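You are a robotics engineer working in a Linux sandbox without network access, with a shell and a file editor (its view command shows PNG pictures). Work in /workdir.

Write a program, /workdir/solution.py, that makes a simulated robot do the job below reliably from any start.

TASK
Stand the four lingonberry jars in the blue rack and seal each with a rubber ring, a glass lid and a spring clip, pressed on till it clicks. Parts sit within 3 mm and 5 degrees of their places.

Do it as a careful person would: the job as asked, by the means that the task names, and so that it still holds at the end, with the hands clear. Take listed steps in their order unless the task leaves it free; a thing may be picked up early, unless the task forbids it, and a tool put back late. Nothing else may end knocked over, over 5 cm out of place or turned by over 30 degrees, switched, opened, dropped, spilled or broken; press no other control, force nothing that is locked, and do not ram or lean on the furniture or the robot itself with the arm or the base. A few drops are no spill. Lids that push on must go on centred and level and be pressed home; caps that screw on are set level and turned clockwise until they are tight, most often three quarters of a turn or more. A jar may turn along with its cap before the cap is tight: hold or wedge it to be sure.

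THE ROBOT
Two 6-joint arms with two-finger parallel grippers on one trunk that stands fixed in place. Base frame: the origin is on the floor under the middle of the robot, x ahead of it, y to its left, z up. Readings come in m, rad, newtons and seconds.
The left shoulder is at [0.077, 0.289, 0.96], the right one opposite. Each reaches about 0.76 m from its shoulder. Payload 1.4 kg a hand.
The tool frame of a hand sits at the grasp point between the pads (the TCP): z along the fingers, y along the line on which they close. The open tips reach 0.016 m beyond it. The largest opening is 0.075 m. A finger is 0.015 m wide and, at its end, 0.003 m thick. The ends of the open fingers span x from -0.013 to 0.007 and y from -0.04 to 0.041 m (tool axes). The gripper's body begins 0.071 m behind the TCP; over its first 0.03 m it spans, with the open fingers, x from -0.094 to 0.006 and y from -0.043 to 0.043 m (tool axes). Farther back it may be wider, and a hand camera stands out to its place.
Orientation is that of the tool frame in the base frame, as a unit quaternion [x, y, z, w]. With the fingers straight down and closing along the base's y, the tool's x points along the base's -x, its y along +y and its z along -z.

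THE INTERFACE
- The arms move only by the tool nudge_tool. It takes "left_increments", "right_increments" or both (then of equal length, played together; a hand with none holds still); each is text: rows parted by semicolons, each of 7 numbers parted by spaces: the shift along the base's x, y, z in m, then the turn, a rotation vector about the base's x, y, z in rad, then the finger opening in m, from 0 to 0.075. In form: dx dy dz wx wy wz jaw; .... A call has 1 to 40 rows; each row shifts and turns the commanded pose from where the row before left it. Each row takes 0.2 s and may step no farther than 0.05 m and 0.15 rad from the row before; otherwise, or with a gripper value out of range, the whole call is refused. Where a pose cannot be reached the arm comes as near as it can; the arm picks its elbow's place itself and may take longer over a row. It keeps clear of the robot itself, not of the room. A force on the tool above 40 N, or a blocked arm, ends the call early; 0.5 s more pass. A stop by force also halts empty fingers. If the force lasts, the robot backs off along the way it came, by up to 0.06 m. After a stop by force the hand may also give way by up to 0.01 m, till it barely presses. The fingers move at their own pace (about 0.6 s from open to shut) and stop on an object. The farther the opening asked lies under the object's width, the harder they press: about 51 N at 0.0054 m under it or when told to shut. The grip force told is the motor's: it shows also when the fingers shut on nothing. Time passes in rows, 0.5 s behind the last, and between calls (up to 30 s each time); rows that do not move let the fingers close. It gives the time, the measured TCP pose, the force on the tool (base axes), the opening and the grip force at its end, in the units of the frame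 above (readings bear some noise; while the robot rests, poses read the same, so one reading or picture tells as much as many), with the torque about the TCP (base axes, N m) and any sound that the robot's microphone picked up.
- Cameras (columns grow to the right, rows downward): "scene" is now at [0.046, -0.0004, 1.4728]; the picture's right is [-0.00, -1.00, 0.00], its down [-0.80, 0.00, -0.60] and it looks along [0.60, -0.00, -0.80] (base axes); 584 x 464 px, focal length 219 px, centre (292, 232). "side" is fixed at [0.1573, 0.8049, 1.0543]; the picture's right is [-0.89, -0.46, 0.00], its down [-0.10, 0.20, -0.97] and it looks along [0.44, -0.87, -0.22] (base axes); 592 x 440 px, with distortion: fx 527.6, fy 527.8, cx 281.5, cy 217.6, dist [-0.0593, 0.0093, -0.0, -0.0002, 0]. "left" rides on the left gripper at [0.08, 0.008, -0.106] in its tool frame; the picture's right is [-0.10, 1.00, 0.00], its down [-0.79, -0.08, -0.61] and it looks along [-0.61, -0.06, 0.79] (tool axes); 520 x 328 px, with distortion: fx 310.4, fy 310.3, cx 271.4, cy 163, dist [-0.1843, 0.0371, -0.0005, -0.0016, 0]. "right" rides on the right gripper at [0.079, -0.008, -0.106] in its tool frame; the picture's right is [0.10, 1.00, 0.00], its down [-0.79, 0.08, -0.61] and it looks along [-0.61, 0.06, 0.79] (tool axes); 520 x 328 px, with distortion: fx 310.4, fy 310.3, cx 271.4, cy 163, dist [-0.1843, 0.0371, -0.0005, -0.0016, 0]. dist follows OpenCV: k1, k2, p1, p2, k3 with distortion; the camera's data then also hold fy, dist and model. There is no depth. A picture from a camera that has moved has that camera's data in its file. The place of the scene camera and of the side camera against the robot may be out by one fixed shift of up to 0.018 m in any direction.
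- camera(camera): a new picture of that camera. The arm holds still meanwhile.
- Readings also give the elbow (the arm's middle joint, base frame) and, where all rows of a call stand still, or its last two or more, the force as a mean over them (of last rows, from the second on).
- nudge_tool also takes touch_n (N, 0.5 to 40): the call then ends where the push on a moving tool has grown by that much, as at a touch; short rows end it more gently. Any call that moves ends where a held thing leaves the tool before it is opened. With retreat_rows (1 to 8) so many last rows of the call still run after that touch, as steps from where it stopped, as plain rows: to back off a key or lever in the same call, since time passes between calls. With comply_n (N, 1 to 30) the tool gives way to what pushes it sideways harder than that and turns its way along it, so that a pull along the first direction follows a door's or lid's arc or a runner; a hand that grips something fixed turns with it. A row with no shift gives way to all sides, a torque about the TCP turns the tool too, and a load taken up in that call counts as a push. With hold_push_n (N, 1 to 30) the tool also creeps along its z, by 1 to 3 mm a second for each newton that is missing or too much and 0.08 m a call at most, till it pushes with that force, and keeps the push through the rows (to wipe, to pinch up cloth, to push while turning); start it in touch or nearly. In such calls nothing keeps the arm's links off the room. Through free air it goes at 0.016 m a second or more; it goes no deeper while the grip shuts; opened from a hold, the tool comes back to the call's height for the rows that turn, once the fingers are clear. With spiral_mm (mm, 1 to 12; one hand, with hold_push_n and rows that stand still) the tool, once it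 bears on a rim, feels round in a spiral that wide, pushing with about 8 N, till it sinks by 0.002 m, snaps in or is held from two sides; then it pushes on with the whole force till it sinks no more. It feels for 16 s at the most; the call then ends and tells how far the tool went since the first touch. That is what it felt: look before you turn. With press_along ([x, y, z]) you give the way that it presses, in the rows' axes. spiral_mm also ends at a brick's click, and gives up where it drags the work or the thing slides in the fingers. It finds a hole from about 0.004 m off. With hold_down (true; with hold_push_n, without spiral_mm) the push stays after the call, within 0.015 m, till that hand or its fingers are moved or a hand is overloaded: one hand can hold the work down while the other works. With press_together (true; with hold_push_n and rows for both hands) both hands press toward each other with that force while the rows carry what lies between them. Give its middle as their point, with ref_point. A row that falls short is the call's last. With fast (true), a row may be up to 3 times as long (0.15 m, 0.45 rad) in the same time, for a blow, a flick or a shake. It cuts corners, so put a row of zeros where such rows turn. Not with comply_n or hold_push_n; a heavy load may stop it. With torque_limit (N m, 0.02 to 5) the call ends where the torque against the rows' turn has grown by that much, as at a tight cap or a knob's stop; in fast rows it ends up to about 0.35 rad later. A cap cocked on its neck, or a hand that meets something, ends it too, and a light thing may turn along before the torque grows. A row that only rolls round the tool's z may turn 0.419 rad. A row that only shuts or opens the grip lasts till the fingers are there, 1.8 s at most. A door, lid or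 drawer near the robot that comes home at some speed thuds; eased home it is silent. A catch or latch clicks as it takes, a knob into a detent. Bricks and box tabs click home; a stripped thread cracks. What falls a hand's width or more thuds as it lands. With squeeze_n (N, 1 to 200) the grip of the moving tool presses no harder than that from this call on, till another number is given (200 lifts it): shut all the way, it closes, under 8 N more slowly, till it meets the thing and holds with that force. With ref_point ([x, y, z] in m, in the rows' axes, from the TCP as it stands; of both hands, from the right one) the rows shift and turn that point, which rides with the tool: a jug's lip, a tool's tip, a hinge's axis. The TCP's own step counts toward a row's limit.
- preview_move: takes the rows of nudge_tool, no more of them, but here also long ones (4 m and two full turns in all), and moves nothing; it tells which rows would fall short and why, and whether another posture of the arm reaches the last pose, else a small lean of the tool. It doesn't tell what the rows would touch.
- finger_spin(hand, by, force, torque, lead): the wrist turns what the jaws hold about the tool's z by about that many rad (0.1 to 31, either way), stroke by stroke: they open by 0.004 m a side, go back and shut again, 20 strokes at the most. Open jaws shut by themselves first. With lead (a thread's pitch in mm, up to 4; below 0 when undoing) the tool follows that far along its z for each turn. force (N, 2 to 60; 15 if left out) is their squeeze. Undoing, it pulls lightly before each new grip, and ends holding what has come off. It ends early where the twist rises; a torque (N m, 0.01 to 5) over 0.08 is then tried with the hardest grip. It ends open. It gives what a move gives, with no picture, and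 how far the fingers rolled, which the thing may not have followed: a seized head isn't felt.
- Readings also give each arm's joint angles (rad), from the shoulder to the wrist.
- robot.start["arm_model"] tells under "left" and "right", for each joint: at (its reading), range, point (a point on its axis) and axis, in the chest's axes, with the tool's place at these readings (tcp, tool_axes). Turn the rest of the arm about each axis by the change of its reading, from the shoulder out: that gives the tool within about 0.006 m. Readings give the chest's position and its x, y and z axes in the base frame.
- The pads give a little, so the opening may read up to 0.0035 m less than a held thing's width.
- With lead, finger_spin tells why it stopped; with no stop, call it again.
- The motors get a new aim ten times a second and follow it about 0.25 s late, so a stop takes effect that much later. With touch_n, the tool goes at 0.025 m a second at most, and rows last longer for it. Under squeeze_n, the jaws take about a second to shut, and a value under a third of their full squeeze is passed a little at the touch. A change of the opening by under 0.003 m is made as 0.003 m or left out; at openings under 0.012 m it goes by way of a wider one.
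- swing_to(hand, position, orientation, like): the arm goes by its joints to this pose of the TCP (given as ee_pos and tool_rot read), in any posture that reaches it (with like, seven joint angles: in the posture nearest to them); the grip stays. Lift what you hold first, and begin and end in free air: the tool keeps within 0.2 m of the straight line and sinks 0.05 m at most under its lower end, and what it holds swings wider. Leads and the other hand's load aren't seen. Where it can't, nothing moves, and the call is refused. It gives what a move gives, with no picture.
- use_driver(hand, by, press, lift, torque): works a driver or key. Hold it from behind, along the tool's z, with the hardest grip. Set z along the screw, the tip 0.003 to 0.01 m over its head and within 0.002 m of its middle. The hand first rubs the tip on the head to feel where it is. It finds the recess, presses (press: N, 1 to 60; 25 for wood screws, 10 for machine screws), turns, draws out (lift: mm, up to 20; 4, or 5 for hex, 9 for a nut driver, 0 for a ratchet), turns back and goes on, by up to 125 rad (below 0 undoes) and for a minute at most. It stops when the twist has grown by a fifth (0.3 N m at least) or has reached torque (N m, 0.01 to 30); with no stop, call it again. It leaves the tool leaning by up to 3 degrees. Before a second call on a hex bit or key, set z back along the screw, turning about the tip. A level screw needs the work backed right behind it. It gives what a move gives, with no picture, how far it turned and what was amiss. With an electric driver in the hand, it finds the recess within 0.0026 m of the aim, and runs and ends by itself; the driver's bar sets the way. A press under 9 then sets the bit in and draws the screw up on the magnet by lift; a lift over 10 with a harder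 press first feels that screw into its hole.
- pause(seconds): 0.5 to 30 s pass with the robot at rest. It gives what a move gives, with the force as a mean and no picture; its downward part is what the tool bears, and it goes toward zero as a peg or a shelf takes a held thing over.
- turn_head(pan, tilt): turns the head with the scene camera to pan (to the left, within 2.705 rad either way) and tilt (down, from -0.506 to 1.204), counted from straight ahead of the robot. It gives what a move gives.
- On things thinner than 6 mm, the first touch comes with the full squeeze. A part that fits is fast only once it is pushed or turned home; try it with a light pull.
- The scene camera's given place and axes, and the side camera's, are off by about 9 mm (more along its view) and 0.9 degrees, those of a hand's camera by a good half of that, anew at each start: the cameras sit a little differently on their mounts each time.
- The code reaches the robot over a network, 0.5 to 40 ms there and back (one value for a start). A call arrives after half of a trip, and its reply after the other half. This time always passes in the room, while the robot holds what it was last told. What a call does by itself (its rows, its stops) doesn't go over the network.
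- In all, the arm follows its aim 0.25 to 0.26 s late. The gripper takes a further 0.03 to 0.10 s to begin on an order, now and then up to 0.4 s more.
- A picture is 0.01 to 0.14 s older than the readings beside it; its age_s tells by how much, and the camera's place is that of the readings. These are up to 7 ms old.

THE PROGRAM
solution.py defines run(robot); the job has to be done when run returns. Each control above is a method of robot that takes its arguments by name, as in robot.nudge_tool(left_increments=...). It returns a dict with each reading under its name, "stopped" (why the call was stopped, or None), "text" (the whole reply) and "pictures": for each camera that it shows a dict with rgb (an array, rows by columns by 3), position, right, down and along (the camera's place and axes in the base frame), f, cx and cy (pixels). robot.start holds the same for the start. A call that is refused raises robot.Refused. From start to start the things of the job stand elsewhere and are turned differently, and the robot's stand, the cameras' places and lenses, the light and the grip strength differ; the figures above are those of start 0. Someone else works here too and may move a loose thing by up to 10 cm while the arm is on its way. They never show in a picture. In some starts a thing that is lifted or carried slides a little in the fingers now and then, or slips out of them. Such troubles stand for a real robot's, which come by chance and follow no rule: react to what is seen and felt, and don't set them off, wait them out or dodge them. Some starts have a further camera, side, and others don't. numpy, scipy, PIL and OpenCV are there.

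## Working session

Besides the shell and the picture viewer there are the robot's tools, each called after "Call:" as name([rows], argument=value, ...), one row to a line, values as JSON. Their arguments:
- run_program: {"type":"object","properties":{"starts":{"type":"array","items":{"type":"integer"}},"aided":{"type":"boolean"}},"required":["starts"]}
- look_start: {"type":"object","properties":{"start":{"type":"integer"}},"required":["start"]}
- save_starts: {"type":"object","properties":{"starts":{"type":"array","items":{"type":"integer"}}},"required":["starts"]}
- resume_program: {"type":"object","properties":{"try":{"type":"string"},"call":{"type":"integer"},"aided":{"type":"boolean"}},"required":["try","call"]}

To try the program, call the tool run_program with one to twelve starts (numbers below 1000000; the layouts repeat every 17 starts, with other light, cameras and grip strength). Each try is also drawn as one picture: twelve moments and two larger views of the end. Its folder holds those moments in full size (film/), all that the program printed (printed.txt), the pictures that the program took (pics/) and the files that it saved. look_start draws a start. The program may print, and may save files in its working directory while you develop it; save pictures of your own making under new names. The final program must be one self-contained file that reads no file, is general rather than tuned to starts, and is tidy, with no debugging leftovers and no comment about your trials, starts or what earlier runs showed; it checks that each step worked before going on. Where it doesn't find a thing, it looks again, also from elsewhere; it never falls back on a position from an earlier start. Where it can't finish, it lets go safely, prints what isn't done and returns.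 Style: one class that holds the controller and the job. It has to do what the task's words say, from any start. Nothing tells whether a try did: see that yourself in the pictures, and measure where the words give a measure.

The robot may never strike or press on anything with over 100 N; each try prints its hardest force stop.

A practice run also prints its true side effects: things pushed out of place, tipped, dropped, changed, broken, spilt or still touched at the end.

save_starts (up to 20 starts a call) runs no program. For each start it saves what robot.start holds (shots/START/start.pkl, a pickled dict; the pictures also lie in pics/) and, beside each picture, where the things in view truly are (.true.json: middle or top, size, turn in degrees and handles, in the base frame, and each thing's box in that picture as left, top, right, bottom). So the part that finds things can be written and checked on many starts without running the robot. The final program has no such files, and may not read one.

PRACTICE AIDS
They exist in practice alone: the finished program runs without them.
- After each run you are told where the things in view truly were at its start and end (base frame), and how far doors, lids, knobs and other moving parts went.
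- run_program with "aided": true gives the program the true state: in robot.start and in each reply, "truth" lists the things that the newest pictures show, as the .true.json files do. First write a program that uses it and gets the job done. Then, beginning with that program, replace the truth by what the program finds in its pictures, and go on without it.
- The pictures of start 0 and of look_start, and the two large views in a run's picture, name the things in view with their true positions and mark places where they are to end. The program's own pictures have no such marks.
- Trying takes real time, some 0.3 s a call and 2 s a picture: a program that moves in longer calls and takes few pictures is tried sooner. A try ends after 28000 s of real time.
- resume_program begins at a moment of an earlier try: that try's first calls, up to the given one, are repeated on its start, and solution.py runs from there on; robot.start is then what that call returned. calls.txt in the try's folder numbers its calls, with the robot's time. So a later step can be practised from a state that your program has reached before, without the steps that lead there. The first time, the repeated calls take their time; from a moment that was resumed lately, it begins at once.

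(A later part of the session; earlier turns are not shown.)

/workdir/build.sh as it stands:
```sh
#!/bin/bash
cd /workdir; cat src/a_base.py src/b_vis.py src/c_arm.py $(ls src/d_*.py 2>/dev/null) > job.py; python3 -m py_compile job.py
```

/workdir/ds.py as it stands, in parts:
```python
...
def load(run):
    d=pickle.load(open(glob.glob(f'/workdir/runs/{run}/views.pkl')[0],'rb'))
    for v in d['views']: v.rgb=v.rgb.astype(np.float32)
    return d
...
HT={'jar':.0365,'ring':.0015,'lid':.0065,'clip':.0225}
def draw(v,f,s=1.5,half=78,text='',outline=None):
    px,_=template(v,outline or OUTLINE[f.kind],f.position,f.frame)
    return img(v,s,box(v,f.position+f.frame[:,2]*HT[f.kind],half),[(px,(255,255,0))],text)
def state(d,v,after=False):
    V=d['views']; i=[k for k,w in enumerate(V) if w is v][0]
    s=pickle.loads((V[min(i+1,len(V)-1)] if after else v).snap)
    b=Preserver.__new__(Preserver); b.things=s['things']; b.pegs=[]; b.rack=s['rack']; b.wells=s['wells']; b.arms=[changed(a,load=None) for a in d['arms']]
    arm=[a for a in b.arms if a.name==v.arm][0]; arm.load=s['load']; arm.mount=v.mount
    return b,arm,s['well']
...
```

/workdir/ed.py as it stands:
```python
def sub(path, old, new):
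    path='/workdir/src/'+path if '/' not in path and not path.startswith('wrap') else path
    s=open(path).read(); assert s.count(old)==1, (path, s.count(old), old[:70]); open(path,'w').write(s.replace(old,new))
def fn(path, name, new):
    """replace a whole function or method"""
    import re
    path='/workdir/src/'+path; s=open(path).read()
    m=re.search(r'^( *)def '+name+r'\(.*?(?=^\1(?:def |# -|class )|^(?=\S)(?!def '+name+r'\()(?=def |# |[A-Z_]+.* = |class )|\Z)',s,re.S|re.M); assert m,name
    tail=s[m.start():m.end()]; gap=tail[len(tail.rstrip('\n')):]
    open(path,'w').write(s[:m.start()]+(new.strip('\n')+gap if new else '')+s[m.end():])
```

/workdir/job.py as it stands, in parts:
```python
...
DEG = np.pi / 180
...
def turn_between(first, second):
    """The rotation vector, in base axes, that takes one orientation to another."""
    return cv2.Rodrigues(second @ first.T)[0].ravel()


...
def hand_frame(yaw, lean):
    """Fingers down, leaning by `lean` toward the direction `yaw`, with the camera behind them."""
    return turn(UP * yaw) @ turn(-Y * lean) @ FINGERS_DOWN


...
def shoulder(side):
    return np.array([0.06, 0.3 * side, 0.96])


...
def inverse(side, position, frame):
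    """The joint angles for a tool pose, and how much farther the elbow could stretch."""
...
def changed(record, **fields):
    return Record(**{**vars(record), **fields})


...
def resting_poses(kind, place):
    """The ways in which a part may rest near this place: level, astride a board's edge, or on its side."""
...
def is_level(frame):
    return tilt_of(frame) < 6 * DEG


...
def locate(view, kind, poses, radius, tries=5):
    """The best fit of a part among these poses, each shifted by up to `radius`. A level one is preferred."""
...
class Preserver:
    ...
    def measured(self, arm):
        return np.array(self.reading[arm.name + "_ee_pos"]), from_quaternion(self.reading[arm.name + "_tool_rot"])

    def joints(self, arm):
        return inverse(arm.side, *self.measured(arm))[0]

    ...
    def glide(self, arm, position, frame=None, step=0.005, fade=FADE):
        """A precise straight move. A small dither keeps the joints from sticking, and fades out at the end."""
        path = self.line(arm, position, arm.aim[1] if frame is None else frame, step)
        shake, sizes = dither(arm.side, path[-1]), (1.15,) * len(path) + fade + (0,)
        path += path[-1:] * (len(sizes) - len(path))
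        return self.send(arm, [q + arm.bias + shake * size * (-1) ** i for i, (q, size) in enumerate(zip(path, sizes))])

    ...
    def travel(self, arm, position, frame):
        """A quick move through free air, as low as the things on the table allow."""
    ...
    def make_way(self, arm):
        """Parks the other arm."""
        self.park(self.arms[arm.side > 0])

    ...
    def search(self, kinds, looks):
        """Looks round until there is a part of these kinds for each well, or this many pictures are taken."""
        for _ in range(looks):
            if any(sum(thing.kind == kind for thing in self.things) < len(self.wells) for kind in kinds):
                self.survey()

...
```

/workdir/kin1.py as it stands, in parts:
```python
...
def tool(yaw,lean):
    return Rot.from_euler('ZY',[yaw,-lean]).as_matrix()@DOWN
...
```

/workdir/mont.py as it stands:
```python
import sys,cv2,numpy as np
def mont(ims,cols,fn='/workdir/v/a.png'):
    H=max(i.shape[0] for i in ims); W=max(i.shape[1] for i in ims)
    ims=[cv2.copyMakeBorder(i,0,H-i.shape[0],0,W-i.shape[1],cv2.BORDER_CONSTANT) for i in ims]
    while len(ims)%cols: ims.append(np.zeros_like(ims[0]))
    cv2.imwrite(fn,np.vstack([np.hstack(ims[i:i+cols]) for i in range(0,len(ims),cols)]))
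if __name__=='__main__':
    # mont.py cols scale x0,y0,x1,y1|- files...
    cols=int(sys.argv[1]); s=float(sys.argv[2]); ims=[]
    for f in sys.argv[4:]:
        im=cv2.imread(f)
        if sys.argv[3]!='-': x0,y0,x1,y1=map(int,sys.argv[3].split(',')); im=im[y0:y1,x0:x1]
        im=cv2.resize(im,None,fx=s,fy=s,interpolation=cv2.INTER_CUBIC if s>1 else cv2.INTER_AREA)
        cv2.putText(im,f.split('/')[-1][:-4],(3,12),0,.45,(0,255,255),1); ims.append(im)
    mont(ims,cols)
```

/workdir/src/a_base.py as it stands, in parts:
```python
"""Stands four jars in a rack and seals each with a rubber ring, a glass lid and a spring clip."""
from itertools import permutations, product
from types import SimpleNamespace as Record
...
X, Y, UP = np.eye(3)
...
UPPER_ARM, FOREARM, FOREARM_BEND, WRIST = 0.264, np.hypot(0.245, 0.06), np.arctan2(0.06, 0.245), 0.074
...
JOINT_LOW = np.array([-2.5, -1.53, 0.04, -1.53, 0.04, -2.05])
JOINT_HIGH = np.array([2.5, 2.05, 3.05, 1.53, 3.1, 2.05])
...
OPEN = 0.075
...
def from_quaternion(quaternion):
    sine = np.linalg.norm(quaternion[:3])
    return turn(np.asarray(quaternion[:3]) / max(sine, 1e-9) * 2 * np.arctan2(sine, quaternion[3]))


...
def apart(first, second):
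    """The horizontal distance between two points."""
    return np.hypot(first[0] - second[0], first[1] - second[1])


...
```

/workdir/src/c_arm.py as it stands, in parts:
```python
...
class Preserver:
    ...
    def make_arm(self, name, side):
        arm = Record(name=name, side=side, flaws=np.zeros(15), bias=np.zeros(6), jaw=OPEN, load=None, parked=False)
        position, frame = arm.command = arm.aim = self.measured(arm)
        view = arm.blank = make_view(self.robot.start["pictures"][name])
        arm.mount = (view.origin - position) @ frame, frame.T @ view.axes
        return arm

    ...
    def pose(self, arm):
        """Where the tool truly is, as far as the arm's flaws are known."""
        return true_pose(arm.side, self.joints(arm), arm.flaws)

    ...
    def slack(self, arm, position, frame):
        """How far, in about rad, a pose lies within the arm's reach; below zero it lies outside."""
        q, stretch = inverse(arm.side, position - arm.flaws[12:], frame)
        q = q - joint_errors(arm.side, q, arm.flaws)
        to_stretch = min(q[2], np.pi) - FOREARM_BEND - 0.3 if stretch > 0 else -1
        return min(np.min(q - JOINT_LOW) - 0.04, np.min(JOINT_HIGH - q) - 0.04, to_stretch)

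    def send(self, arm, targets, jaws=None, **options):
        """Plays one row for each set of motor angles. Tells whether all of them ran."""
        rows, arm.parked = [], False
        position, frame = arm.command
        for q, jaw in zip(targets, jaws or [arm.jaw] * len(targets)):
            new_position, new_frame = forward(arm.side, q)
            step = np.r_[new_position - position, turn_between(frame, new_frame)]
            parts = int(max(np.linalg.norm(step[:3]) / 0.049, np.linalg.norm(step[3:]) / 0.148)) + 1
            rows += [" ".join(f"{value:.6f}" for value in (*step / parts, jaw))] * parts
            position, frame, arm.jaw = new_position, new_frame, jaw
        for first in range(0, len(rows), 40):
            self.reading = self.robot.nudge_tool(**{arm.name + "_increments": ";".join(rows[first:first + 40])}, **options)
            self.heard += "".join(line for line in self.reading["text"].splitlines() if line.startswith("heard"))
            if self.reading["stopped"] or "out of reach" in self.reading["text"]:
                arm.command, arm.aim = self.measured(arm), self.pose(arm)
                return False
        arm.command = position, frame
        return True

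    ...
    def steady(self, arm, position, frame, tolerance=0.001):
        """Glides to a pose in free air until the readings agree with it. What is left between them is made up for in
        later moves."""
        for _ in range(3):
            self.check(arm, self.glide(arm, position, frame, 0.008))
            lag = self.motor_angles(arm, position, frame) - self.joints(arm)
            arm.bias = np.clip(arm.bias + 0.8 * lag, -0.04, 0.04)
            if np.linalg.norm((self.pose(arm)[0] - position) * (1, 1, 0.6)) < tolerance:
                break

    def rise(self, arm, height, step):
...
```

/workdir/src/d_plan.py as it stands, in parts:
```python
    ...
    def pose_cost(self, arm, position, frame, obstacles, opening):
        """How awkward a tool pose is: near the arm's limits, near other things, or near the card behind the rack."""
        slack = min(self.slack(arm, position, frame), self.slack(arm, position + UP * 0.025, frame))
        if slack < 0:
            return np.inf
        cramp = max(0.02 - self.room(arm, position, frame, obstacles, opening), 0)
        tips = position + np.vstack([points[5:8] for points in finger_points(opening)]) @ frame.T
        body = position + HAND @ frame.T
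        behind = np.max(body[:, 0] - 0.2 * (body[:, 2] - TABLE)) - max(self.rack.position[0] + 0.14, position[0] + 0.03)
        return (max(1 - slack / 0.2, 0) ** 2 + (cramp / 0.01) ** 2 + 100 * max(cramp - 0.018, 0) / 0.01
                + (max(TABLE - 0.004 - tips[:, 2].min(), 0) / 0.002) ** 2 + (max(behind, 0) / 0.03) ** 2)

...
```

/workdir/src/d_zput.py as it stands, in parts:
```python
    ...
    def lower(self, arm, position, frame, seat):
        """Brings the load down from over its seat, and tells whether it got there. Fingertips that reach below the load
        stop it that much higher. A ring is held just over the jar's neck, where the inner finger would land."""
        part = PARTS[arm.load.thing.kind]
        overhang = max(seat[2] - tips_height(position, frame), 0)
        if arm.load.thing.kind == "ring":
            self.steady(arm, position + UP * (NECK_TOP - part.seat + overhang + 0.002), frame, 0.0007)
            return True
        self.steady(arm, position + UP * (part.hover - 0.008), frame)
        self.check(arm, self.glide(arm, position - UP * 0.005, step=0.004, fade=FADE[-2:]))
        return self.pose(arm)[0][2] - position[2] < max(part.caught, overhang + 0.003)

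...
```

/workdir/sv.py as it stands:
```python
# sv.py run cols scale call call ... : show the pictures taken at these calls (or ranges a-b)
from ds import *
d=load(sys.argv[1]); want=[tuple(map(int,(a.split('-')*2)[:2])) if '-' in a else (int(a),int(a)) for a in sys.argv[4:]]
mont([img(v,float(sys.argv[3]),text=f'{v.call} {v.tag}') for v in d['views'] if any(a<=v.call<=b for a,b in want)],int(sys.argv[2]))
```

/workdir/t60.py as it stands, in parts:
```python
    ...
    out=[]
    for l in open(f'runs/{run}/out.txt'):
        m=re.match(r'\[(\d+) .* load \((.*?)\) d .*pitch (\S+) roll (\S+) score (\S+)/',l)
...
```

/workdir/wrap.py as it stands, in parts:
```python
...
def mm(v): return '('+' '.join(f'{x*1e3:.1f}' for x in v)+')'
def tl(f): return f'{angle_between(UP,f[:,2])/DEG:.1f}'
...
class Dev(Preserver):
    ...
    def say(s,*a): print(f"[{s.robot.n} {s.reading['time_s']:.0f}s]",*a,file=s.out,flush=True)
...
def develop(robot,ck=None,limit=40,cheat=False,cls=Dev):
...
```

```bash
cd /workdir && cat > solution.py <<'E'
import os; os.environ['OMP_NUM_THREADS']=os.environ['OPENBLAS_NUM_THREADS']='1'
import sys; sys.path.insert(0,'/workdir')
from wrap import *
from scipy.spatial.transform import Rotation
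class D(Dev):
    def show(s,arm,t):
        p,f=s.measured(arm); q=inverse(arm.side,*arm.command)[0]
        s.say(t,'q',q.round(2),'lag',((q-s.joints(arm))*1e3).round(),'cmd-meas',mm(arm.command[0]-p),mm(turn_between(f,arm.command[1])))
    def tour(s,arm):
        for p,yaw,lean in(((.33,.33,.9),0,10),((.45,.2,.9),-20,10),((.5,.05,.9),-30,15),((.5,.3,.88),20,0),((.3,.4,.92),30,0)):
            p=np.array(p)*(1,arm.side,1); f=hand_frame(yaw*DEG*arm.side,lean*DEG)
            s.travel(arm,p,f); s.glide(arm,p,f); s.show(arm,'  tour')
    def swing(s,arm):
        p,f=arm.command
        s.reading=s.robot.swing_to(hand=arm.name,position=p.tolist(),orientation=Rotation.from_matrix(f).as_quat().tolist(),like=list(s.reading[arm.name+'_joint angles']))
        s.show(arm,'swung'); s.say([l for l in s.reading['text'].split('\n') if not l.startswith(('left_','right_','chest','head'))])
    def work(s):
        for arm in s.arms:
            s.say(arm.name,(arm.bias*1e3).round()); arm.bias*=0; s.make_way(arm)
            s.tour(arm); s.swing(arm); s.tour(arm); s.swing(arm); s.tour(arm)
        raise KeyboardInterrupt
def run(robot): develop(robot,'/workdir/runs/063_start20/ck/606.pkl',34,cls=D)
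E
```

```text
(no output)
```

Call:
resume_program(try="063_start20", call=606)

```text
start 20: the program ran to its end; ended at 1166 s after 65 calls; force stops 0; side effects: none; picture: runs/066_start20/film.png
truly, at the start (base frame, m): preserving rack middle [0.401, 0.039, 0.759], turned -87.0 degrees; lingonberry jar middle [0.522, 0.457, 0.776], turned -79.0 degrees; rubber ring middle [0.465, 0.237, 0.767], turned -84.0 degrees; glass lid middle [0.497, 0.327, 0.756], turned 147.0 degrees; lingonberry jar middle [0.451, -0.343, 0.786], turned -88.0 degrees; rubber ring middle [0.444, -0.143, 0.767], turned -88.0 degrees; glass lid middle [0.564, -0.249, 0.746], turned 128.0 degrees; lingonberry jar middle [0.29, 0.437, 0.786], turned 92.0 degrees; rubber ring middle [0.296, 0.22, 0.767], turned -84.0 degrees; glass lid middle [0.382, 0.455, 0.756], turned -149.0 degrees; lingonberry jar middle [0.256, -0.455, 0.768], turned -6.0 degrees; rubber ring middle [0.274, -0.149, 0.767], turned -88.0 degrees; glass lid middle [0.357, -0.362, 0.756], turned 104.0 degrees; spring clip middle [0.387, 0.229, 0.772], turned -84.0 degrees; spring clip middle [0.367, -0.197, 0.772], turned 7.0 degrees; spring clip middle [0.307, 0.334, 0.772], turned 87.0 degrees
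truly, at the end (base frame, m): preserving rack middle [0.401, 0.039, 0.759], turned -87.0 degrees; lingonberry jar middle [0.449, 0.091, 0.784], turned -112.0 degrees; rubber ring middle [0.45, 0.091, 0.813], turned -137.0 degrees; glass lid middle [0.45, 0.091, 0.821], turned 113.0 degrees; lingonberry jar middle [0.455, -0.009, 0.784], turned -42.0 degrees; rubber ring middle [0.349, 0.087, 0.813], turned -60.0 degrees; glass lid middle [0.455, -0.01, 0.821], turned 162.0 degrees; lingonberry jar middle [0.349, 0.086, 0.784], turned -13.0 degrees; rubber ring middle [0.355, -0.013, 0.813], turned -86.0 degrees; glass lid middle [0.349, 0.086, 0.821], turned 146.0 degrees; lingonberry jar middle [0.355, -0.013, 0.784], turned 54.0 degrees; rubber ring middle [0.455, -0.009, 0.813], turned -47.0 degrees; glass lid middle [0.355, -0.013, 0.821], turned 159.0 degrees; spring clip middle [0.389, 0.231, 0.772], turned -86.0 degrees; spring clip middle [0.344, 0.091, 0.826], turned 43.0 degrees; spring clip middle [0.31, 0.335, 0.772], turned 87.0 degrees
```

```bash
cd /workdir && cut -c1-420 runs/066_start20/out.txt
```

```text
[606 1024s] left [-10.  36.   0.   2.   2.  -6.]
[608 1028s]   tour q [-0.08  0.04  2.07  0.79  1.56 -0.1 ] lag [-12.  24.  10.  -3.   2.  -8.] cmd-meas (-3.9 3.9 -9.0) (1.7 30.9 4.5)
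[610 1032s]   tour q [ 0.28  0.53  1.44  0.94  1.56 -0.09] lag [-6. 18.  6.  8.  1. -5.] cmd-meas (-3.6 3.9 -9.0) (11.1 30.0 0.7)
[612 1037s]   tour q [0.54 0.94 0.74 1.13 1.58 0.  ] lag [ 0.  7.  7. 13. -0. -1.] cmd-meas (-4.3 2.3 -5.7) (13.7 22.6 -1.9)
[614 1042s]   tour q [-0.01  0.9   0.91  1.27  1.58  0.32] lag [-13.  22.   7.   4.  -9.  -7.] cmd-meas (-4.1 4.6 -10.6) (-8.9 32.3 5.3)
[616 1046s]   tour q [-0.39  0.13  1.9   1.04  1.58  0.11] lag [-20.  26.  15.  -9.  -6. -16.] cmd-meas (-4.7 3.8 -10.0) (-16.0 27.6 4.0)
[617 1047s] swung q [-0.39  0.13  1.9   1.04  1.58  0.11] lag [-3.  8. 11. -6. -5. -3.] cmd-meas (-2.1 -0.7 -4.6) (-9.5 10.8 -0.4)
[617 1047s] ['time_s: 1047.2', 'stops so far: 1, the hardest at 40 N']
[619 1052s]   tour q [-0.08  0.04  2.07  0.79  1.56 -0.1 ] lag [-1. -3.  2. -3. -3. -5.] cmd-meas (0.5 0.0 0.5) (-1.6 -5.2 -4.1)
[621 1056s]   tour q [ 0.28  0.53  1.44  0.94  1.56 -0.09] lag [-0. -5. -5.  3.  2. -3.] cmd-meas (1.0 0.2 3.3) (0.5 -7.2 -2.2)
[623 1060s]   tour q [0.54 0.94 0.74 1.13 1.58 0.  ] lag [ 3.  9.  3. -5.  4.  3.] cmd-meas (-0.2 -0.9 -5.1) (5.8 4.0 1.9)
[625 1065s]   tour q [-0.01  0.9   0.91  1.27  1.58  0.32] lag [-0. -4. -8.  3. -2. -0.] cmd-meas (1.6 -0.3 3.6) (-1.8 -9.1 -0.6)
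[627 1070s]   tour q [-0.39  0.13  1.9   1.04  1.58  0.11] lag [-0. -3.  3. -5. -1.  2.] cmd-meas (0.6 0.0 -0.0) (0.8 -5.2 2.1)
[628 1071s] swung q [-0.39  0.13  1.9   1.04  1.58  0.11] lag [-1. -3.  3. -5. -1.  1.] cmd-meas (0.5 0.2 0.1) (0.8 -5.2 2.1)
[628 1071s] ['time_s: 1070.8', 'stops so far: 1, the hardest at 40 N']
[630 1075s]   tour q [-0.08  0.04  2.07  0.79  1.56 -0.1 ] lag [-1. -1. -3. -1. -1. -1.] cmd-meas (1.3 0.3 1.1) (-0.1 -5.3 0.1)
[632 1080s]   tour q [ 0.28  0.53  1.44  0.94  1.56 -0.09] lag [-1. -1. -5. -1.  4. -2.] cmd-meas (1.9 0.8 1.6) (2.2 -7.5 -0.1)
[634 1084s]   tour q [0.54 0.94 0.74 1.13 1.58 0.  ] lag [ -0.   6. -16.   8.   3.  -0.] cmd-meas (1.4 0.1 1.3) (1.7 -3.4 1.4)
[636 1089s]   tour q [-0.01  0.9   0.91  1.27  1.58  0.32] lag [ -1.  -4. -11.   2.  -1.   2.] cmd-meas (2.5 0.2 4.5) (-1.3 -13.0 3.4)
[638 1094s]   tour q [-0.39  0.13  1.9   1.04  1.58  0.11] lag [-1. -1. -3.  2. -3.  1.] cmd-meas (0.7 0.1 1.1) (-1.7 -3.8 2.0)
[638 1094s] right [  4.  -8. -12.   8.  -9.  -0.]
[641 1100s]   tour q [-0.13  0.07  2.06  0.87  1.56 -0.07] lag [  6. -24.   2.  16. -16.   6.] cmd-meas (-2.5 4.8 5.6) (16.0 -7.8 1.5)
[643 1104s]   tour q [ 0.23  0.55  1.42  1.02  1.56 -0.07] lag [  6. -18.   6.   8. -13.   6.] cmd-meas (-3.8 4.1 5.3) (13.8 -0.1 2.2)
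[645 1109s]   tour q [0.49 0.98 0.69 1.24 1.57 0.02] lag [  9. -20.  -0.   4. -12.   7.] cmd-meas (-2.7 6.1 9.9) (19.5 -8.8 4.4)
[647 1114s]   tour q [-0.05  0.93  0.87  1.37  1.57  0.35] lag [  2. -51.  57. -26. -15.   6.] cmd-meas (-2.6 3.9 9.0) (13.2 -21.5 -3.8)
[649 1118s]   tour q [-0.43  0.16  1.89  1.12  1.57  0.14] lag [ -1. -29.  15.   9. -14.  -0.] cmd-meas (-4.3 4.1 4.5) (10.7 -9.8 -1.2)
[650 1119s] swung q [-0.43  0.16  1.89  1.12  1.57  0.14] lag [ -2. -17.   8.   8.  -7.  -1.] cmd-meas (-2.9 2.1 3.0) (6.1 -4.3 -1.1)
[650 1119s] ['time_s: 1119.2', 'stops so far: 1, the hardest at 40 N']
[652 1123s]   tour q [-0.13  0.07  2.06  0.87  1.56 -0.07] lag [ 3.  1. -7.  3.  2.  3.] cmd-meas (1.7 0.4 1.4) (-1.8 -3.4 0.2)
[654 1128s]   tour q [ 0.23  0.55  1.42  1.02  1.56 -0.07] lag [  2.   2. -11.   4.  -4.  -3.] cmd-meas (1.5 1.6 1.9) (3.9 -3.7 5.7)
[656 1132s]   tour q [0.49 0.98 0.69 1.24 1.57 0.02] lag [  1.   9. -31.  19.   2.   3.] cmd-meas (0.9 1.0 3.5) (0.1 -2.7 -2.1)
[658 1137s]   tour q [-0.05  0.93  0.87  1.37  1.57  0.35] lag [ 4. -8. 12. -6.  3.  2.] cmd-meas (-0.7 1.3 0.5) (-3.2 -1.8 2.3)
[660 1142s]   tour q [-0.43  0.16  1.89  1.12  1.57  0.14] lag [-2. -5.  1. -0. -2.  3.] cmd-meas (0.0 -0.1 0.9) (-0.3 -4.5 -4.9)
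[661 1143s] swung q [-0.43  0.16  1.89  1.12  1.57  0.14] lag [-2. -5.  1. -0. -2.  3.] cmd-meas (-0.1 -0.1 0.9) (-0.3 -4.5 -4.9)
[661 1143s] ['time_s: 1143.0', 'stops so far: 1, the hardest at 40 N']
[663 1147s]   tour q [-0.13  0.07  2.06  0.87  1.56 -0.07] lag [ 1.  1. -5.  1. -0.  3.] cmd-meas (1.5 0.2 1.0) (0.3 -3.4 -1.7)
[665 1152s]   tour q [ 0.23  0.55  1.42  1.02  1.56 -0.07] lag [ 0.  2. -9.  1. -1.  1.] cmd-meas (2.1 0.9 1.5) (2.7 -5.9 -0.4)
[667 1156s]   tour q [0.49 0.98 0.69 1.24 1.57 0.02] lag [  2.   9. -20.  11.   1.   2.] cmd-meas (0.5 1.3 0.9) (-0.6 -0.9 -0.1)
[669 1161s]   tour q [-0.05  0.93  0.87  1.37  1.57  0.35] lag [ 1. -6.  5. -5.  2.  5.] cmd-meas (0.6 0.3 1.3) (-2.1 -6.2 -3.6)
[671 1166s]   tour q [-0.43  0.16  1.89  1.12  1.57  0.14] lag [-0. -5.  0. -2. -0.  4.] cmd-meas (0.6 -0.2 1.0) (-2.8 -5.8 -4.9)
[671 1166s] LIMIT
[671 1166s] stacks [4, 4, 3, 3]
[671 1166s] real 109
```

```bash
cd /workdir && cp -r src old/src_ctx10a && cat > /tmp/e1.py <<'E'
import sys; sys.path.insert(0,'/workdir')
from ed import *
sub('c_arm.py','''bias=np.zeros(6), jaw=OPEN, load=None, parked=False)''','''bias=np.zeros(6), jaw=OPEN, load=None, parked=False,
                     anchored=False)''')
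sub('c_arm.py','''        to_stretch = min(q[2], np.pi) - FOREARM_BEND - 0.3 if stretch > 0 else -1
        return min(np.min(q - JOINT_LOW) - 0.04, np.min(JOINT_HIGH - q) - 0.04, to_stretch)
''','''        return min(np.min(q - JOINT_LOW) - 0.04, np.min(JOINT_HIGH - q) - 0.04, 7 * (stretch - 0.007))

    def anchor(self, arm):
        """Rows count from the commanded pose, which no reading tells. So at first, and after a stop, it is set anew."""
        position, orientation, like = (self.reading[arm.name + key] for key in ("_ee_pos", "_tool_rot", "_joint angles"))
        with suppress(self.robot.Refused):
            self.reading = self.robot.swing_to(hand=arm.name, position=position, orientation=orientation, like=like)
            arm.anchored = not self.reading["stopped"]
            arm.command = np.array(position), from_quaternion(orientation)
''')
sub('c_arm.py','''        rows, arm.parked = [], False
''','''        if not arm.anchored:
            self.anchor(arm)
        rows, arm.parked = [], False
''')
sub('c_arm.py','''arm.command, arm.aim = self.measured(arm), self.pose(arm)''','''arm.command, arm.aim, arm.anchored = self.measured(arm), self.pose(arm), False''')
sub('c_arm.py','''            arm.bias = np.clip(arm.bias + 0.8 * lag, -0.04, 0.04)
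            if np.linalg.norm((self.pose(arm)[0] - position) * (1, 1, 0.6)) < tolerance:
                break
''','''            arm.bias = np.clip(arm.bias + 0.8 * lag, -0.03, 0.03)
            error = np.linalg.norm((self.pose(arm)[0] - position) * (1, 1, 0.6))
            if error < tolerance:
                return
        if error > 0.008:
            arm.bias, arm.anchored = np.zeros(6), False
            raise RuntimeError("the arm doesn't get to where it is sent")
''')
sub('a_base.py','''from itertools import''','''from contextlib import suppress
from itertools import''')
sub('d_plan.py','''position + UP * 0.025, frame))''','''position + UP * 0.035, frame))''')
sub('d_plan.py','''return (max(1 - slack / 0.2, 0) ** 2 +''','''return (2 * max(1 - slack / 0.2, 0) ** 2 +''')
sub('d_zput.py','''        return self.pose(arm)[0][2] - position[2] < max(part.caught, overhang + 0.003)''','''        reached = self.pose(arm)[0]
        return reached[2] - position[2] < max(part.caught, overhang + 0.003) and apart(reached, position) < 0.012''')
E
python3 /tmp/e1.py && ./build.sh; awk -F'[][ ]' '($2>=440 && $2<=560)' runs/063_start23/out.txt | cut -c1-220
```

```text
[442 786s]  jar ('(-0.7 1.0 0.1)', 0.7)
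[442 786s]  EXAMINE lid seated tilt 0.1 0.90 (0.4 1.8 -0.3) truth (0.821, 0, '(1.0 0.0)')
[442 786s] === step 11 lid known 3 plan 1.1s right [ 0.394 -0.407  0.745] tilt 10.4 cost 0.0 lean 5 yaw -18 side 0
[445 793s]  seen [ 0.3956 -0.4114  0.74  ] tilt 0.0 score 0.80 ([0.408, -0.402, 0.756], 0)
[449 800s]  again (2.6 -0.1 0.0)
[451 805s]  in err (1.1 -1.4 9.8)
[455 809s]  load (10.9 -0.3 17.5) d (5.5 -0.3 -7.6) pitch 4.0 roll 0.8 score 0.89/0.40 w 0.0552
[458 814s]  load (10.4 0.1 17.7) d (-0.5 0.4 0.1) pitch 2.1 roll -0.6 score 0.75/0.68 w 0.0552
[458 814s]  jar ('(-0.9 -2.4 -0.5)', 0.83)
[463 823s]  load (10.4 0.1 17.7) d (0.9 -0.3 -1.1) pitch 3.8 roll -0.9 score 0.78/0.76 w 0.0552
[463 823s]  jar ('(-2.4 -1.7 -0.5)', 0.7)
[467 832s]  lower True load off seat (0.7 0.9 -0.0)
[472 838s]  jar ('(-2.0 -1.3 -0.6)', 0.56)
[472 838s]  EXAMINE lid seated tilt 0.1 0.91 (-0.8 -0.1 0.1) truth (0.821, 0, '(1.0 0.0)')
[472 838s] === step 12 lid known 2 plan 0.7s left [0.508 0.198 0.742] tilt 5.1 cost 0.5 lean 20 yaw -13 side 0
[476 848s]  seen [0.5185 0.1944 0.74  ] tilt 0.0 score 0.74 ([0.518, 0.204, 0.756], 0)
[479 852s]  again (0.9 0.4 0.0)
[480 855s]  in err (-1.1 -0.2 10.0)
[484 859s]  load (-3.4 -2.7 37.0) d (-11.1 -2.7 10.9) pitch 27.9 roll 1.2 score 0.58/0.40 w 0.0540
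[487 865s]  load (-4.9 -1.4 37.3) d (-1.5 1.4 0.3) pitch 28.4 roll -0.1 score 0.46/0.30 w 0.0540
[487 865s]  jar ('(-4.0 -3.9 -0.6)', 0.74)
[490 869s]  load (-4.9 -1.4 37.3) d (-0.2 0.2 0.2) pitch 28.8 roll -0.2 score 0.49/0.46 w 0.0540
[490 869s]  jar ('(-3.0 -3.3 0.6)', 0.51)
[493 876s]  lower True load off seat (-0.2 2.0 -4.8)
[498 882s]  EXAMINE lid missing tilt 0.0 0.74 (-3.0 -3.3 0.6) truth (0.754, 180, '(-39.0 63.0)')
[504 890s]  EXAMINE lid missing tilt 0.0 0.74 (-1.9 -3.8 0.6) truth (0.754, 180, '(-39.0 63.0)')
[508 899s]  survey {'jar': 4, 'ring': 4, 'lid': 4, 'clip': 3}
[508 899s] === step 13 lid known 2 plan 0.7s left [0.388 0.302 0.749] tilt 4.9 cost 0.0 lean 10 yaw 0 side 0
[512 910s]  seen [0.3933 0.3021 0.7492] tilt 0.1 score 0.78 ([0.4, 0.306, 0.756], 0)
[514 914s]  again (1.2 -0.8 0.0)
[515 917s]  in err (-1.4 0.2 1.5)
[519 921s]  load (1.5 0.0 22.3) d (-1.0 0.0 4.6) pitch 8.1 roll -1.0 score 0.82/0.24 w 0.0552
[522 927s]  load (3.2 -0.0 19.8) d (1.7 -0.0 -2.5) pitch 8.9 roll -0.9 score 0.77/0.71 w 0.0552
[522 927s]  jar ('(-1.7 -3.1 0.5)', 0.86)
[526 933s]  load (3.2 -0.2 19.0) d (0.0 -0.2 -0.8) pitch 8.1 roll -0.1 score 0.78/0.66 w 0.0552
[526 933s]  jar ('(-1.4 -2.4 0.5)', 0.72)
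[528 938s]  lower False load off seat (2.8 -2.9 6.0)
[531 942s]  load (3.2 -0.2 19.0) d (0.4 0.1 -0.7) pitch 8.8 roll -0.2 score 0.80/0.79 w 0.0552
[531 942s]  jar ('(-1.8 -2.7 0.4)', 0.74)
[535 951s]  lower True load off seat (0.1 0.2 0.4)
[540 957s]  jar ('(-0.8 -1.0 -0.2)', 0.65)
[540 957s]  EXAMINE lid seated tilt 0.0 0.71 (-0.8 0.3 2.7) truth (0.821, 0, '(0.0 0.0)')
[540 957s] === step 14 lid known 1 plan 0.5s right [ 0.319 -0.094  0.749] tilt 0.2 cost 3.2 lean 20 yaw 23 side 0
[544 968s]  seen [ 0.32   -0.091   0.7499] tilt 0.1 score 0.79 ([0.331, -0.09, 0.754], 180)
[547 974s]  again (-1.5 -0.6 0.0)
[548 977s]  in err (-1.5 6.6 2.4)
[552 981s]  load (7.3 -0.1 18.8) d (0.1 -0.1 0.7) pitch 18.9 roll 1.0 score 0.76/0.59 w 0.0550
[555 986s]  load (6.4 0.7 22.2) d (-0.9 0.9 3.4) pitch 20.1 roll -1.3 score 0.75/0.70 w 0.0550
[555 986s]  jar ('(-2.1 -5.1 -1.2)', 0.71)
[558 990s]  load (6.4 0.1 20.0) d (0.0 -0.6 -2.1) pitch 18.1 roll -0.4 score 0.77/0.68 w 0.0550
[558 990s]  jar ('(-3.3 -4.4 -0.5)', 0.58)
```

```bash
cd /workdir && python3 sv.py 063_start23 3 1.0 476-498
```

```text
(no output)
```

View /workdir/v/a.png

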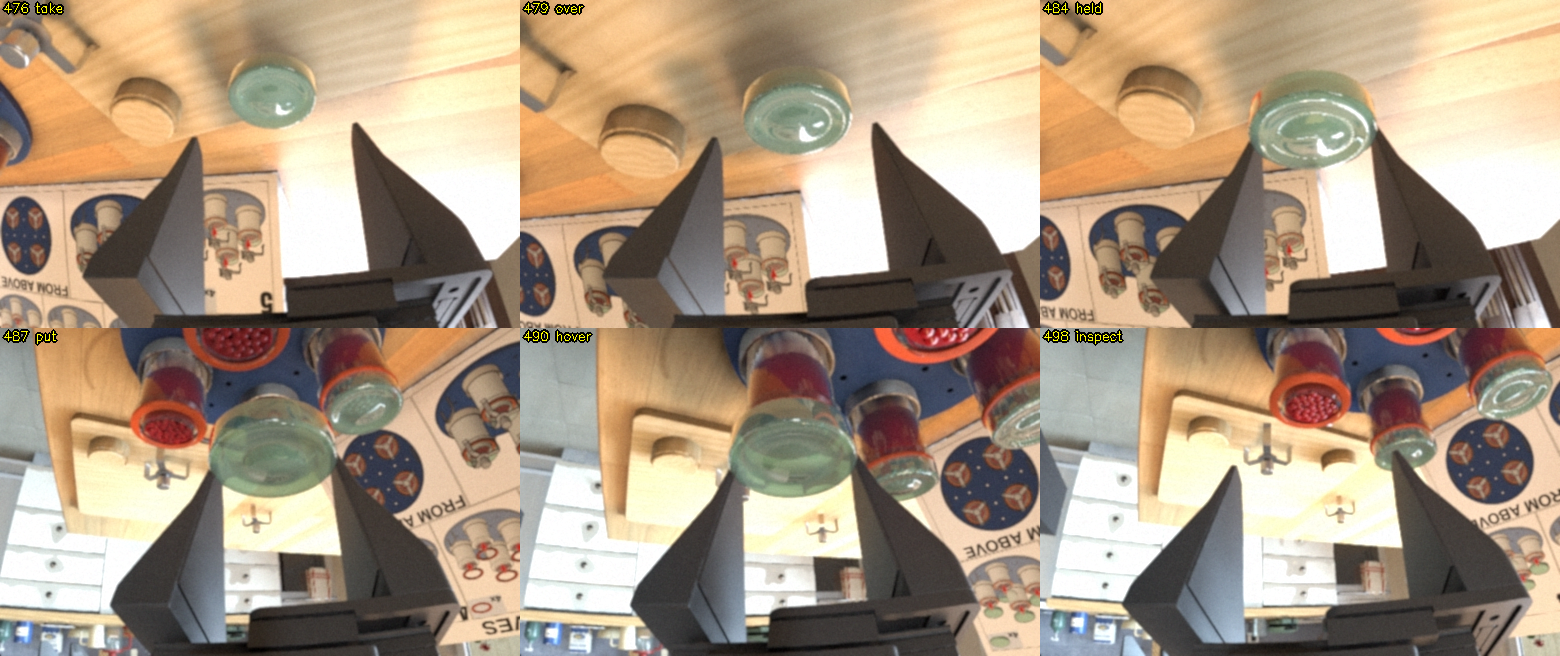

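```bash
cd /workdir && cat > t69.py <<'E'
from ds import *
d=load('063_start23'); ims=[]
for c in (455,484,519,552,487,522):
    v=[v for v in d['views'] if v.call==c][0]; b,arm,w=state(d,v,after=True)
    l=arm.load; f=Record(kind='lid',position=v.tool[0]+v.tool[1]@l.position,frame=v.tool[1]@l.frame)
    t=[t for t in v.truth if 'lid' in t['name']]; t=min(t,key=lambda t:np.linalg.norm(np.array(t['centre'])-f.position))
    print(c,'est centre',(f.position+f.frame[:,2]*.0065).round(3),tl(f.frame),'truth',t['centre'],t['tilt'],'tool',v.tool[0].round(3))
    ims.append(draw(v,f,2.5,95,str(c)))
cv2.imwrite('v/a.png',mont(ims,3))
E
python3 t69.py
```

```text
455 est centre [ 0.392 -0.411  0.794] 1.6 truth [0.407, -0.403, 0.795] 0 tool [ 0.401 -0.413  0.806]
484 est centre [0.534 0.189 0.78 ] 7.9 truth [0.514, 0.205, 0.795] 1 tool [0.519 0.195 0.807]
519 est centre [0.398 0.302 0.799] 2.1 truth [0.4, 0.307, 0.803] 0 tool [0.396 0.302 0.814]
552 est centre [ 0.316 -0.091  0.802] 1.1 truth [0.327, -0.088, 0.8] 180 tool [ 0.317 -0.091  0.816]
487 est centre [ 0.406 -0.087  0.878] 1.5 truth [0.399, -0.057, 0.889] 6 tool [ 0.395 -0.069  0.903]
522 est centre [0.425 0.007 0.881] 1.7 truth [0.433, 0.011, 0.882] 3 tool [0.426 0.007 0.895]Traceback (most recent call last):
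  File "/workdir/t69.py", line 9, in <module>
    cv2.imwrite('v/a.png',mont(ims,3))
    ~~~~~~~~~~~^^^^^^^^^^^^^^^^^^^^^^^
cv2.error: OpenCV(4.12.0) /io/opencv/modules/imgcodecs/src/loadsave.cpp:1146: error: (-215:Assertion failed) !_img.empty() in function 'imwrite'
```

View /workdir/v/a.png

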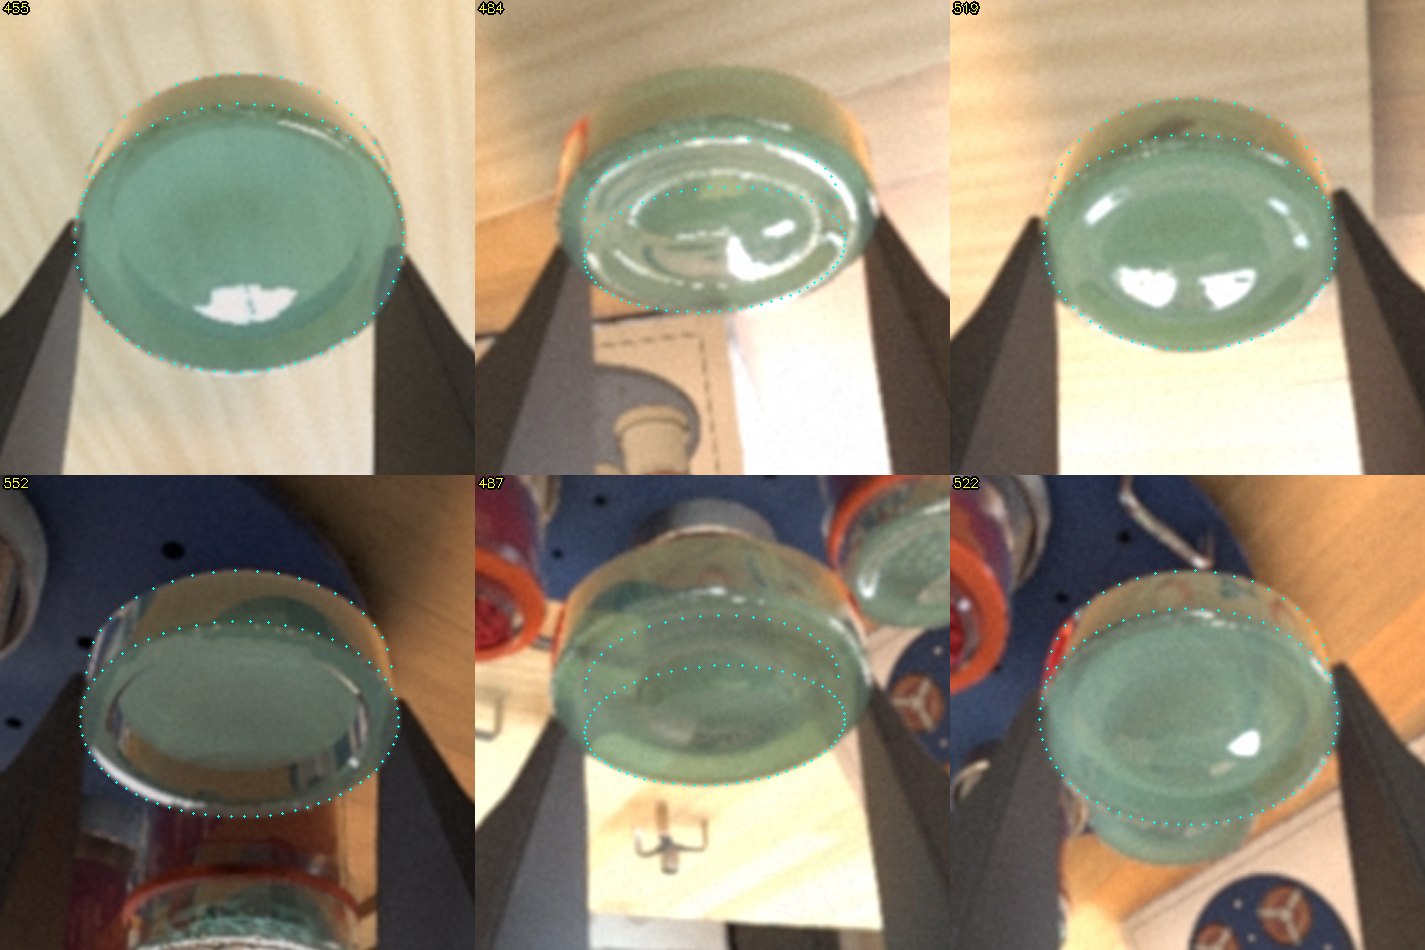

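```bash
cd /workdir && ls runs | tr '\n' ' ' | cut -c1-3000; du -sh runs; cat mont.py; df -h /workdir | tail -1
```

```text
002_start1 003_start0 004_start0 005_start0 005_start1 006_start0 007_start0 008_start0 009_start2 010_start2 011_start0 012_start0 013_start0 014_start0 015_start0 016_start0 017_start0 018_start0 019_start0 020_start0 021_start0 022_start0 023_start0 024_start0 025_start0 026_start0 027_start0 028_start1 029_start1 030_start1 031_start2 031_start5 032_start5 033_start13 033_start14 033_start16 033_start4 033_start7 033_start9 034_start0 034_start2 035_start0 035_start1 036_start1 036_start18 037_start0 038_start0 039_start0 040_start1 040_start2 041_start2 042_start2 043_start2 043_start7 044_start3 044_start6 045_start6 046_start10 046_start8 047_start17 047_start19 047_start21 047_start35 048_start11 048_start12 048_start22 048_start24 048_start26 048_start30 049_start24 050_start15 050_start31 050_start33 051_start33 051_start39 053_start34 053_start37 053_start38 053_start41 053_start43 053_start47 054_start34 055_start19 056_start19 057_start19 058_start34 059_start43 060_start40 060_start42 060_start44 060_start51 060_start54 060_start58 061_start44 062_start51 063_start20 063_start23 063_start53 063_start55 063_start68 063_start75 064_start20 065_start20 066_start20 
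24G	runs
import sys,cv2,numpy as np
def mont(ims,cols,fn='/workdir/v/a.png'):
    H=max(i.shape[0] for i in ims); W=max(i.shape[1] for i in ims)
    ims=[cv2.copyMakeBorder(i,0,H-i.shape[0],0,W-i.shape[1],cv2.BORDER_CONSTANT) for i in ims]
    while len(ims)%cols: ims.append(np.zeros_like(ims[0]))
    cv2.imwrite(fn,np.vstack([np.hstack(ims[i:i+cols]) for i in range(0,len(ims),cols)]))
if __name__=='__main__':
    # mont.py cols scale x0,y0,x1,y1|- files...
    cols=int(sys.argv[1]); s=float(sys.argv[2]); ims=[]
    for f in sys.argv[4:]:
        im=cv2.imread(f)
        if sys.argv[3]!='-': x0,y0,x1,y1=map(int,sys.argv[3].split(',')); im=im[y0:y1,x0:x1]
        im=cv2.resize(im,None,fx=s,fy=s,interpolation=cv2.INTER_CUBIC if s>1 else cv2.INTER_AREA)
        cv2.putText(im,f.split('/')[-1][:-4],(3,12),0,.45,(0,255,255),1); ims.append(im)
    mont(ims,cols)
/dev/vda        252G   27G   56G  33% /
```

```bash
cd /workdir && cat > t70.py <<'E'
import re,glob,collections
import numpy as np
H={'jar':.0365,'ring':.0015,'lid':.0065,'clip':.0225}
cnt=collections.Counter(); bad=[]
for f in sorted(glob.glob('runs/0[4-6]*/out.txt')):
    kind=None
    for l in open(f):
        m=re.search(r'=== step \d+ (\w+)',l)
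        if m: kind=m[1]
        m=re.search(r'^\[(\d+).* seen \[\s*([-\d.]+)\s+([-\d.]+)\s+([-\d.]+)\s*\] tilt ([\d.]+).*\(\[([-\d.]+), ([-\d.]+), ([-\d.]+)\], (\d+)',l)
        if m and kind in('lid','clip','jar'):
            z=float(m[4]); tz=float(m[8])-H[kind]; tt=int(m[9])
            if tt<3 and tz<.755:
                k=(kind,round(tz,2),round(z,2) if float(m[5])<3 else 'tilt'); cnt[k]+=1
                if k[1]!=k[2]: bad.append((f[5:-8],int(m[1]),kind,z,round(tz,3),m[5],m[2],m[3]))
for k in sorted(cnt,key=str): print(k,cnt[k])
print(len(bad)); 
for b in bad[-45:]: print(*b)
E
python3 t70.py
```

```text
('clip', 0.74, 0.74) 3
('clip', 0.75, 'tilt') 1
('clip', 0.75, 0.74) 1
('clip', 0.75, 0.75) 101
('jar', 0.74, 0.74) 43
('jar', 0.75, 'tilt') 2
('jar', 0.75, 0.74) 2
('jar', 0.75, 0.75) 109
('lid', 0.74, 0.74) 17
('lid', 0.75, 0.74) 27
('lid', 0.75, 0.75) 96
33
044_start3 749 lid 0.7401 0.75 0.1 0.4826 0.3387
044_start6 350 lid 0.74 0.75 0.1 0.3984 -0.4128
045_start6 366 lid 0.74 0.75 0.1 0.4016 -0.4132
046_start10 432 lid 0.7401 0.75 0.1 0.4937 0.3164
046_start10 461 lid 0.74 0.75 0.0 0.5902 0.224
046_start8 560 lid 0.7401 0.75 0.1 0.381 -0.4115
047_start17 429 lid 0.7401 0.75 0.1 0.4862 0.3207
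047_start21 386 lid 0.7401 0.75 0.0 0.4947 -0.3803
048_start11 442 lid 0.7401 0.75 0.1 0.4676 0.247
048_start11 467 lid 0.7401 0.75 0.1 0.3967 0.3456
048_start12 358 lid 0.7401 0.75 0.1 0.3917 0.3082
048_start12 442 clip 0.7475 0.75 10.2 0.4407 -0.5157
048_start22 590 lid 0.74 0.75 0.1 0.4563 0.2801
048_start22 618 lid 0.74 0.75 0.1 0.3711 0.4013
048_start26 505 lid 0.74 0.75 0.0 0.4874 0.2531
049_start24 559 lid 0.74 0.75 0.2 0.6063 0.3203
053_start34 206 jar 0.7318 0.748 16.4 0.5405 0.1115
053_start34 527 lid 0.7401 0.75 0.1 0.4887 0.3223
053_start37 414 lid 0.7401 0.75 0.1 0.4859 0.3381
053_start41 102 jar 0.74 0.75 0.2 0.4146 0.4226
053_start41 411 lid 0.7401 0.75 0.1 0.5979 0.3217
053_start43 106 jar 0.7434 0.75 14.0 0.3838 -0.492
060_start40 455 lid 0.7401 0.75 0.1 0.5173 0.1936
060_start58 421 lid 0.7401 0.75 0.1 0.4841 -0.3639
060_start58 472 lid 0.7401 0.75 0.1 0.6068 0.3194
063_start20 414 lid 0.7401 0.75 0.0 0.4898 0.3392
063_start20 440 lid 0.74 0.75 0.1 0.3695 0.47
063_start23 445 lid 0.74 0.75 0.0 0.3956 -0.4114
063_start23 476 lid 0.74 0.75 0.0 0.5185 0.1944
063_start68 55 jar 0.7402 0.75 0.1 0.4077 0.3406
063_start68 535 lid 0.74 0.75 0.1 0.4875 0.3199
063_start75 563 lid 0.7401 0.75 0.0 0.6084 0.32
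065_start20 643 clip 0.7403 0.75 0.1 0.3706 0.237
```

```bash
cd /workdir && cat > t71.py <<'E'
from ds import *
import re
out=[]
for r in sorted(glob.glob('runs/0[4-6]*/views.pkl')):
    run=r.split('/')[1]
    if int(run[:3])<44 or int(run[:3])>63: continue
    kind=None; want={}
    for l in open(f'runs/{run}/out.txt'):
        m=re.search(r'=== step \d+ (\w+)',l)
        if m: kind=m[1]
        m=re.search(r'^\[(\d+).* seen \[\s*([-\d.]+)\s+([-\d.]+)\s+([-\d.]+)\s*\] tilt ([\d.]+).*\(\[([-\d.]+), ([-\d.]+), ([-\d.]+)\], (\d+)',l)
        if m and kind in('lid','clip','jar') and int(m[9])<3 and float(m[8])-HT[kind]<.755:
            want[int(m[1])]=(kind,np.array([float(m[i]) for i in(2,3,4)]),round(float(m[8])-HT[kind],2))
    if not want: continue
    try: d=pickle.load(open(r,'rb'))
    except Exception as e: print(run,e); continue
    V=d['views']
    for i,v in enumerate(V):
        if v.call in want:
            def slim(v):
                w=changed(v,snap=None); w.__dict__.pop('field',None); return w
            nxt=V[i+1] if i+1<len(V) and V[i+1].tag=='over' else None
            out.append((run,*want[v.call],slim(v),nxt and slim(nxt)))
    del d,V
pickle.dump(out,open('takes.pkl','wb')); print(len(out))
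E
python3 t71.py; ls -la takes.pkl
cat > t72.py <<'E'
from ds import *
D=pickle.load(open('takes.pkl','rb')); R={}
for run,kind,p,tz,v,o in D:
    v=changed(v,rgb=v.rgb.astype(np.float32))
    f=locate(v,kind,resting_poses(kind,p+UP*HT[kind]),.02)
    if is_level(f.frame): R.setdefault((kind,tz),[]).append(((f.position[2]-tz)*1e3,np.linalg.norm(v.origin-p),apart(p,shoulder(1 if v.arm=='left' else -1)),run,v.call,v.arm))
for k,r in sorted(R.items()):
    e=np.array([x[0] for x in r]); print(k,len(r),'mean %.1f sd %.1f'%(e.mean(),e.std()),np.percentile(e,[0,5,25,50,75,95,100]).round(1),'corr dist %.2f reach %.2f'%(np.corrcoef(e,[x[1] for x in r])[0,1],np.corrcoef(e,[x[2] for x in r])[0,1]))
pickle.dump(R,open('/tmp/R.pkl','wb'))
E
python3 t72.py
```

```text
350
-rw-r--r-- 1 agent agent 436588362 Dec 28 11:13 takes.pkl
('clip', 0.74) 3 mean 2.1 sd 0.5 [1.6 1.6 1.7 1.9 2.3 2.7 2.8] corr dist -0.81 reach 1.00
('clip', 0.75) 87 mean -1.7 sd 1.4 [-4.  -3.5 -2.5 -2.  -1.1  0.3  4.6] corr dist -0.05 reach 0.40
('jar', 0.74) 38 mean -1.8 sd 2.4 [-7.1 -5.1 -3.2 -1.9 -0.6  1.2  7.3] corr dist 0.01 reach -0.18
('jar', 0.75) 96 mean -1.2 sd 1.7 [-5.3 -4.  -2.3 -1.3 -0.3  1.6  3.1] corr dist 0.04 reach -0.11
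('lid', 0.74) 13 mean -3.0 sd 2.0 [-6.  -5.7 -4.3 -3.3 -1.9  0.4  0.8] corr dist 0.26 reach 0.42
('lid', 0.75) 110 mean -3.5 sd 2.0 [-7.8 -6.7 -4.8 -3.4 -2.4 -0.1  1.7] corr dist -0.39 reach -0.05
```

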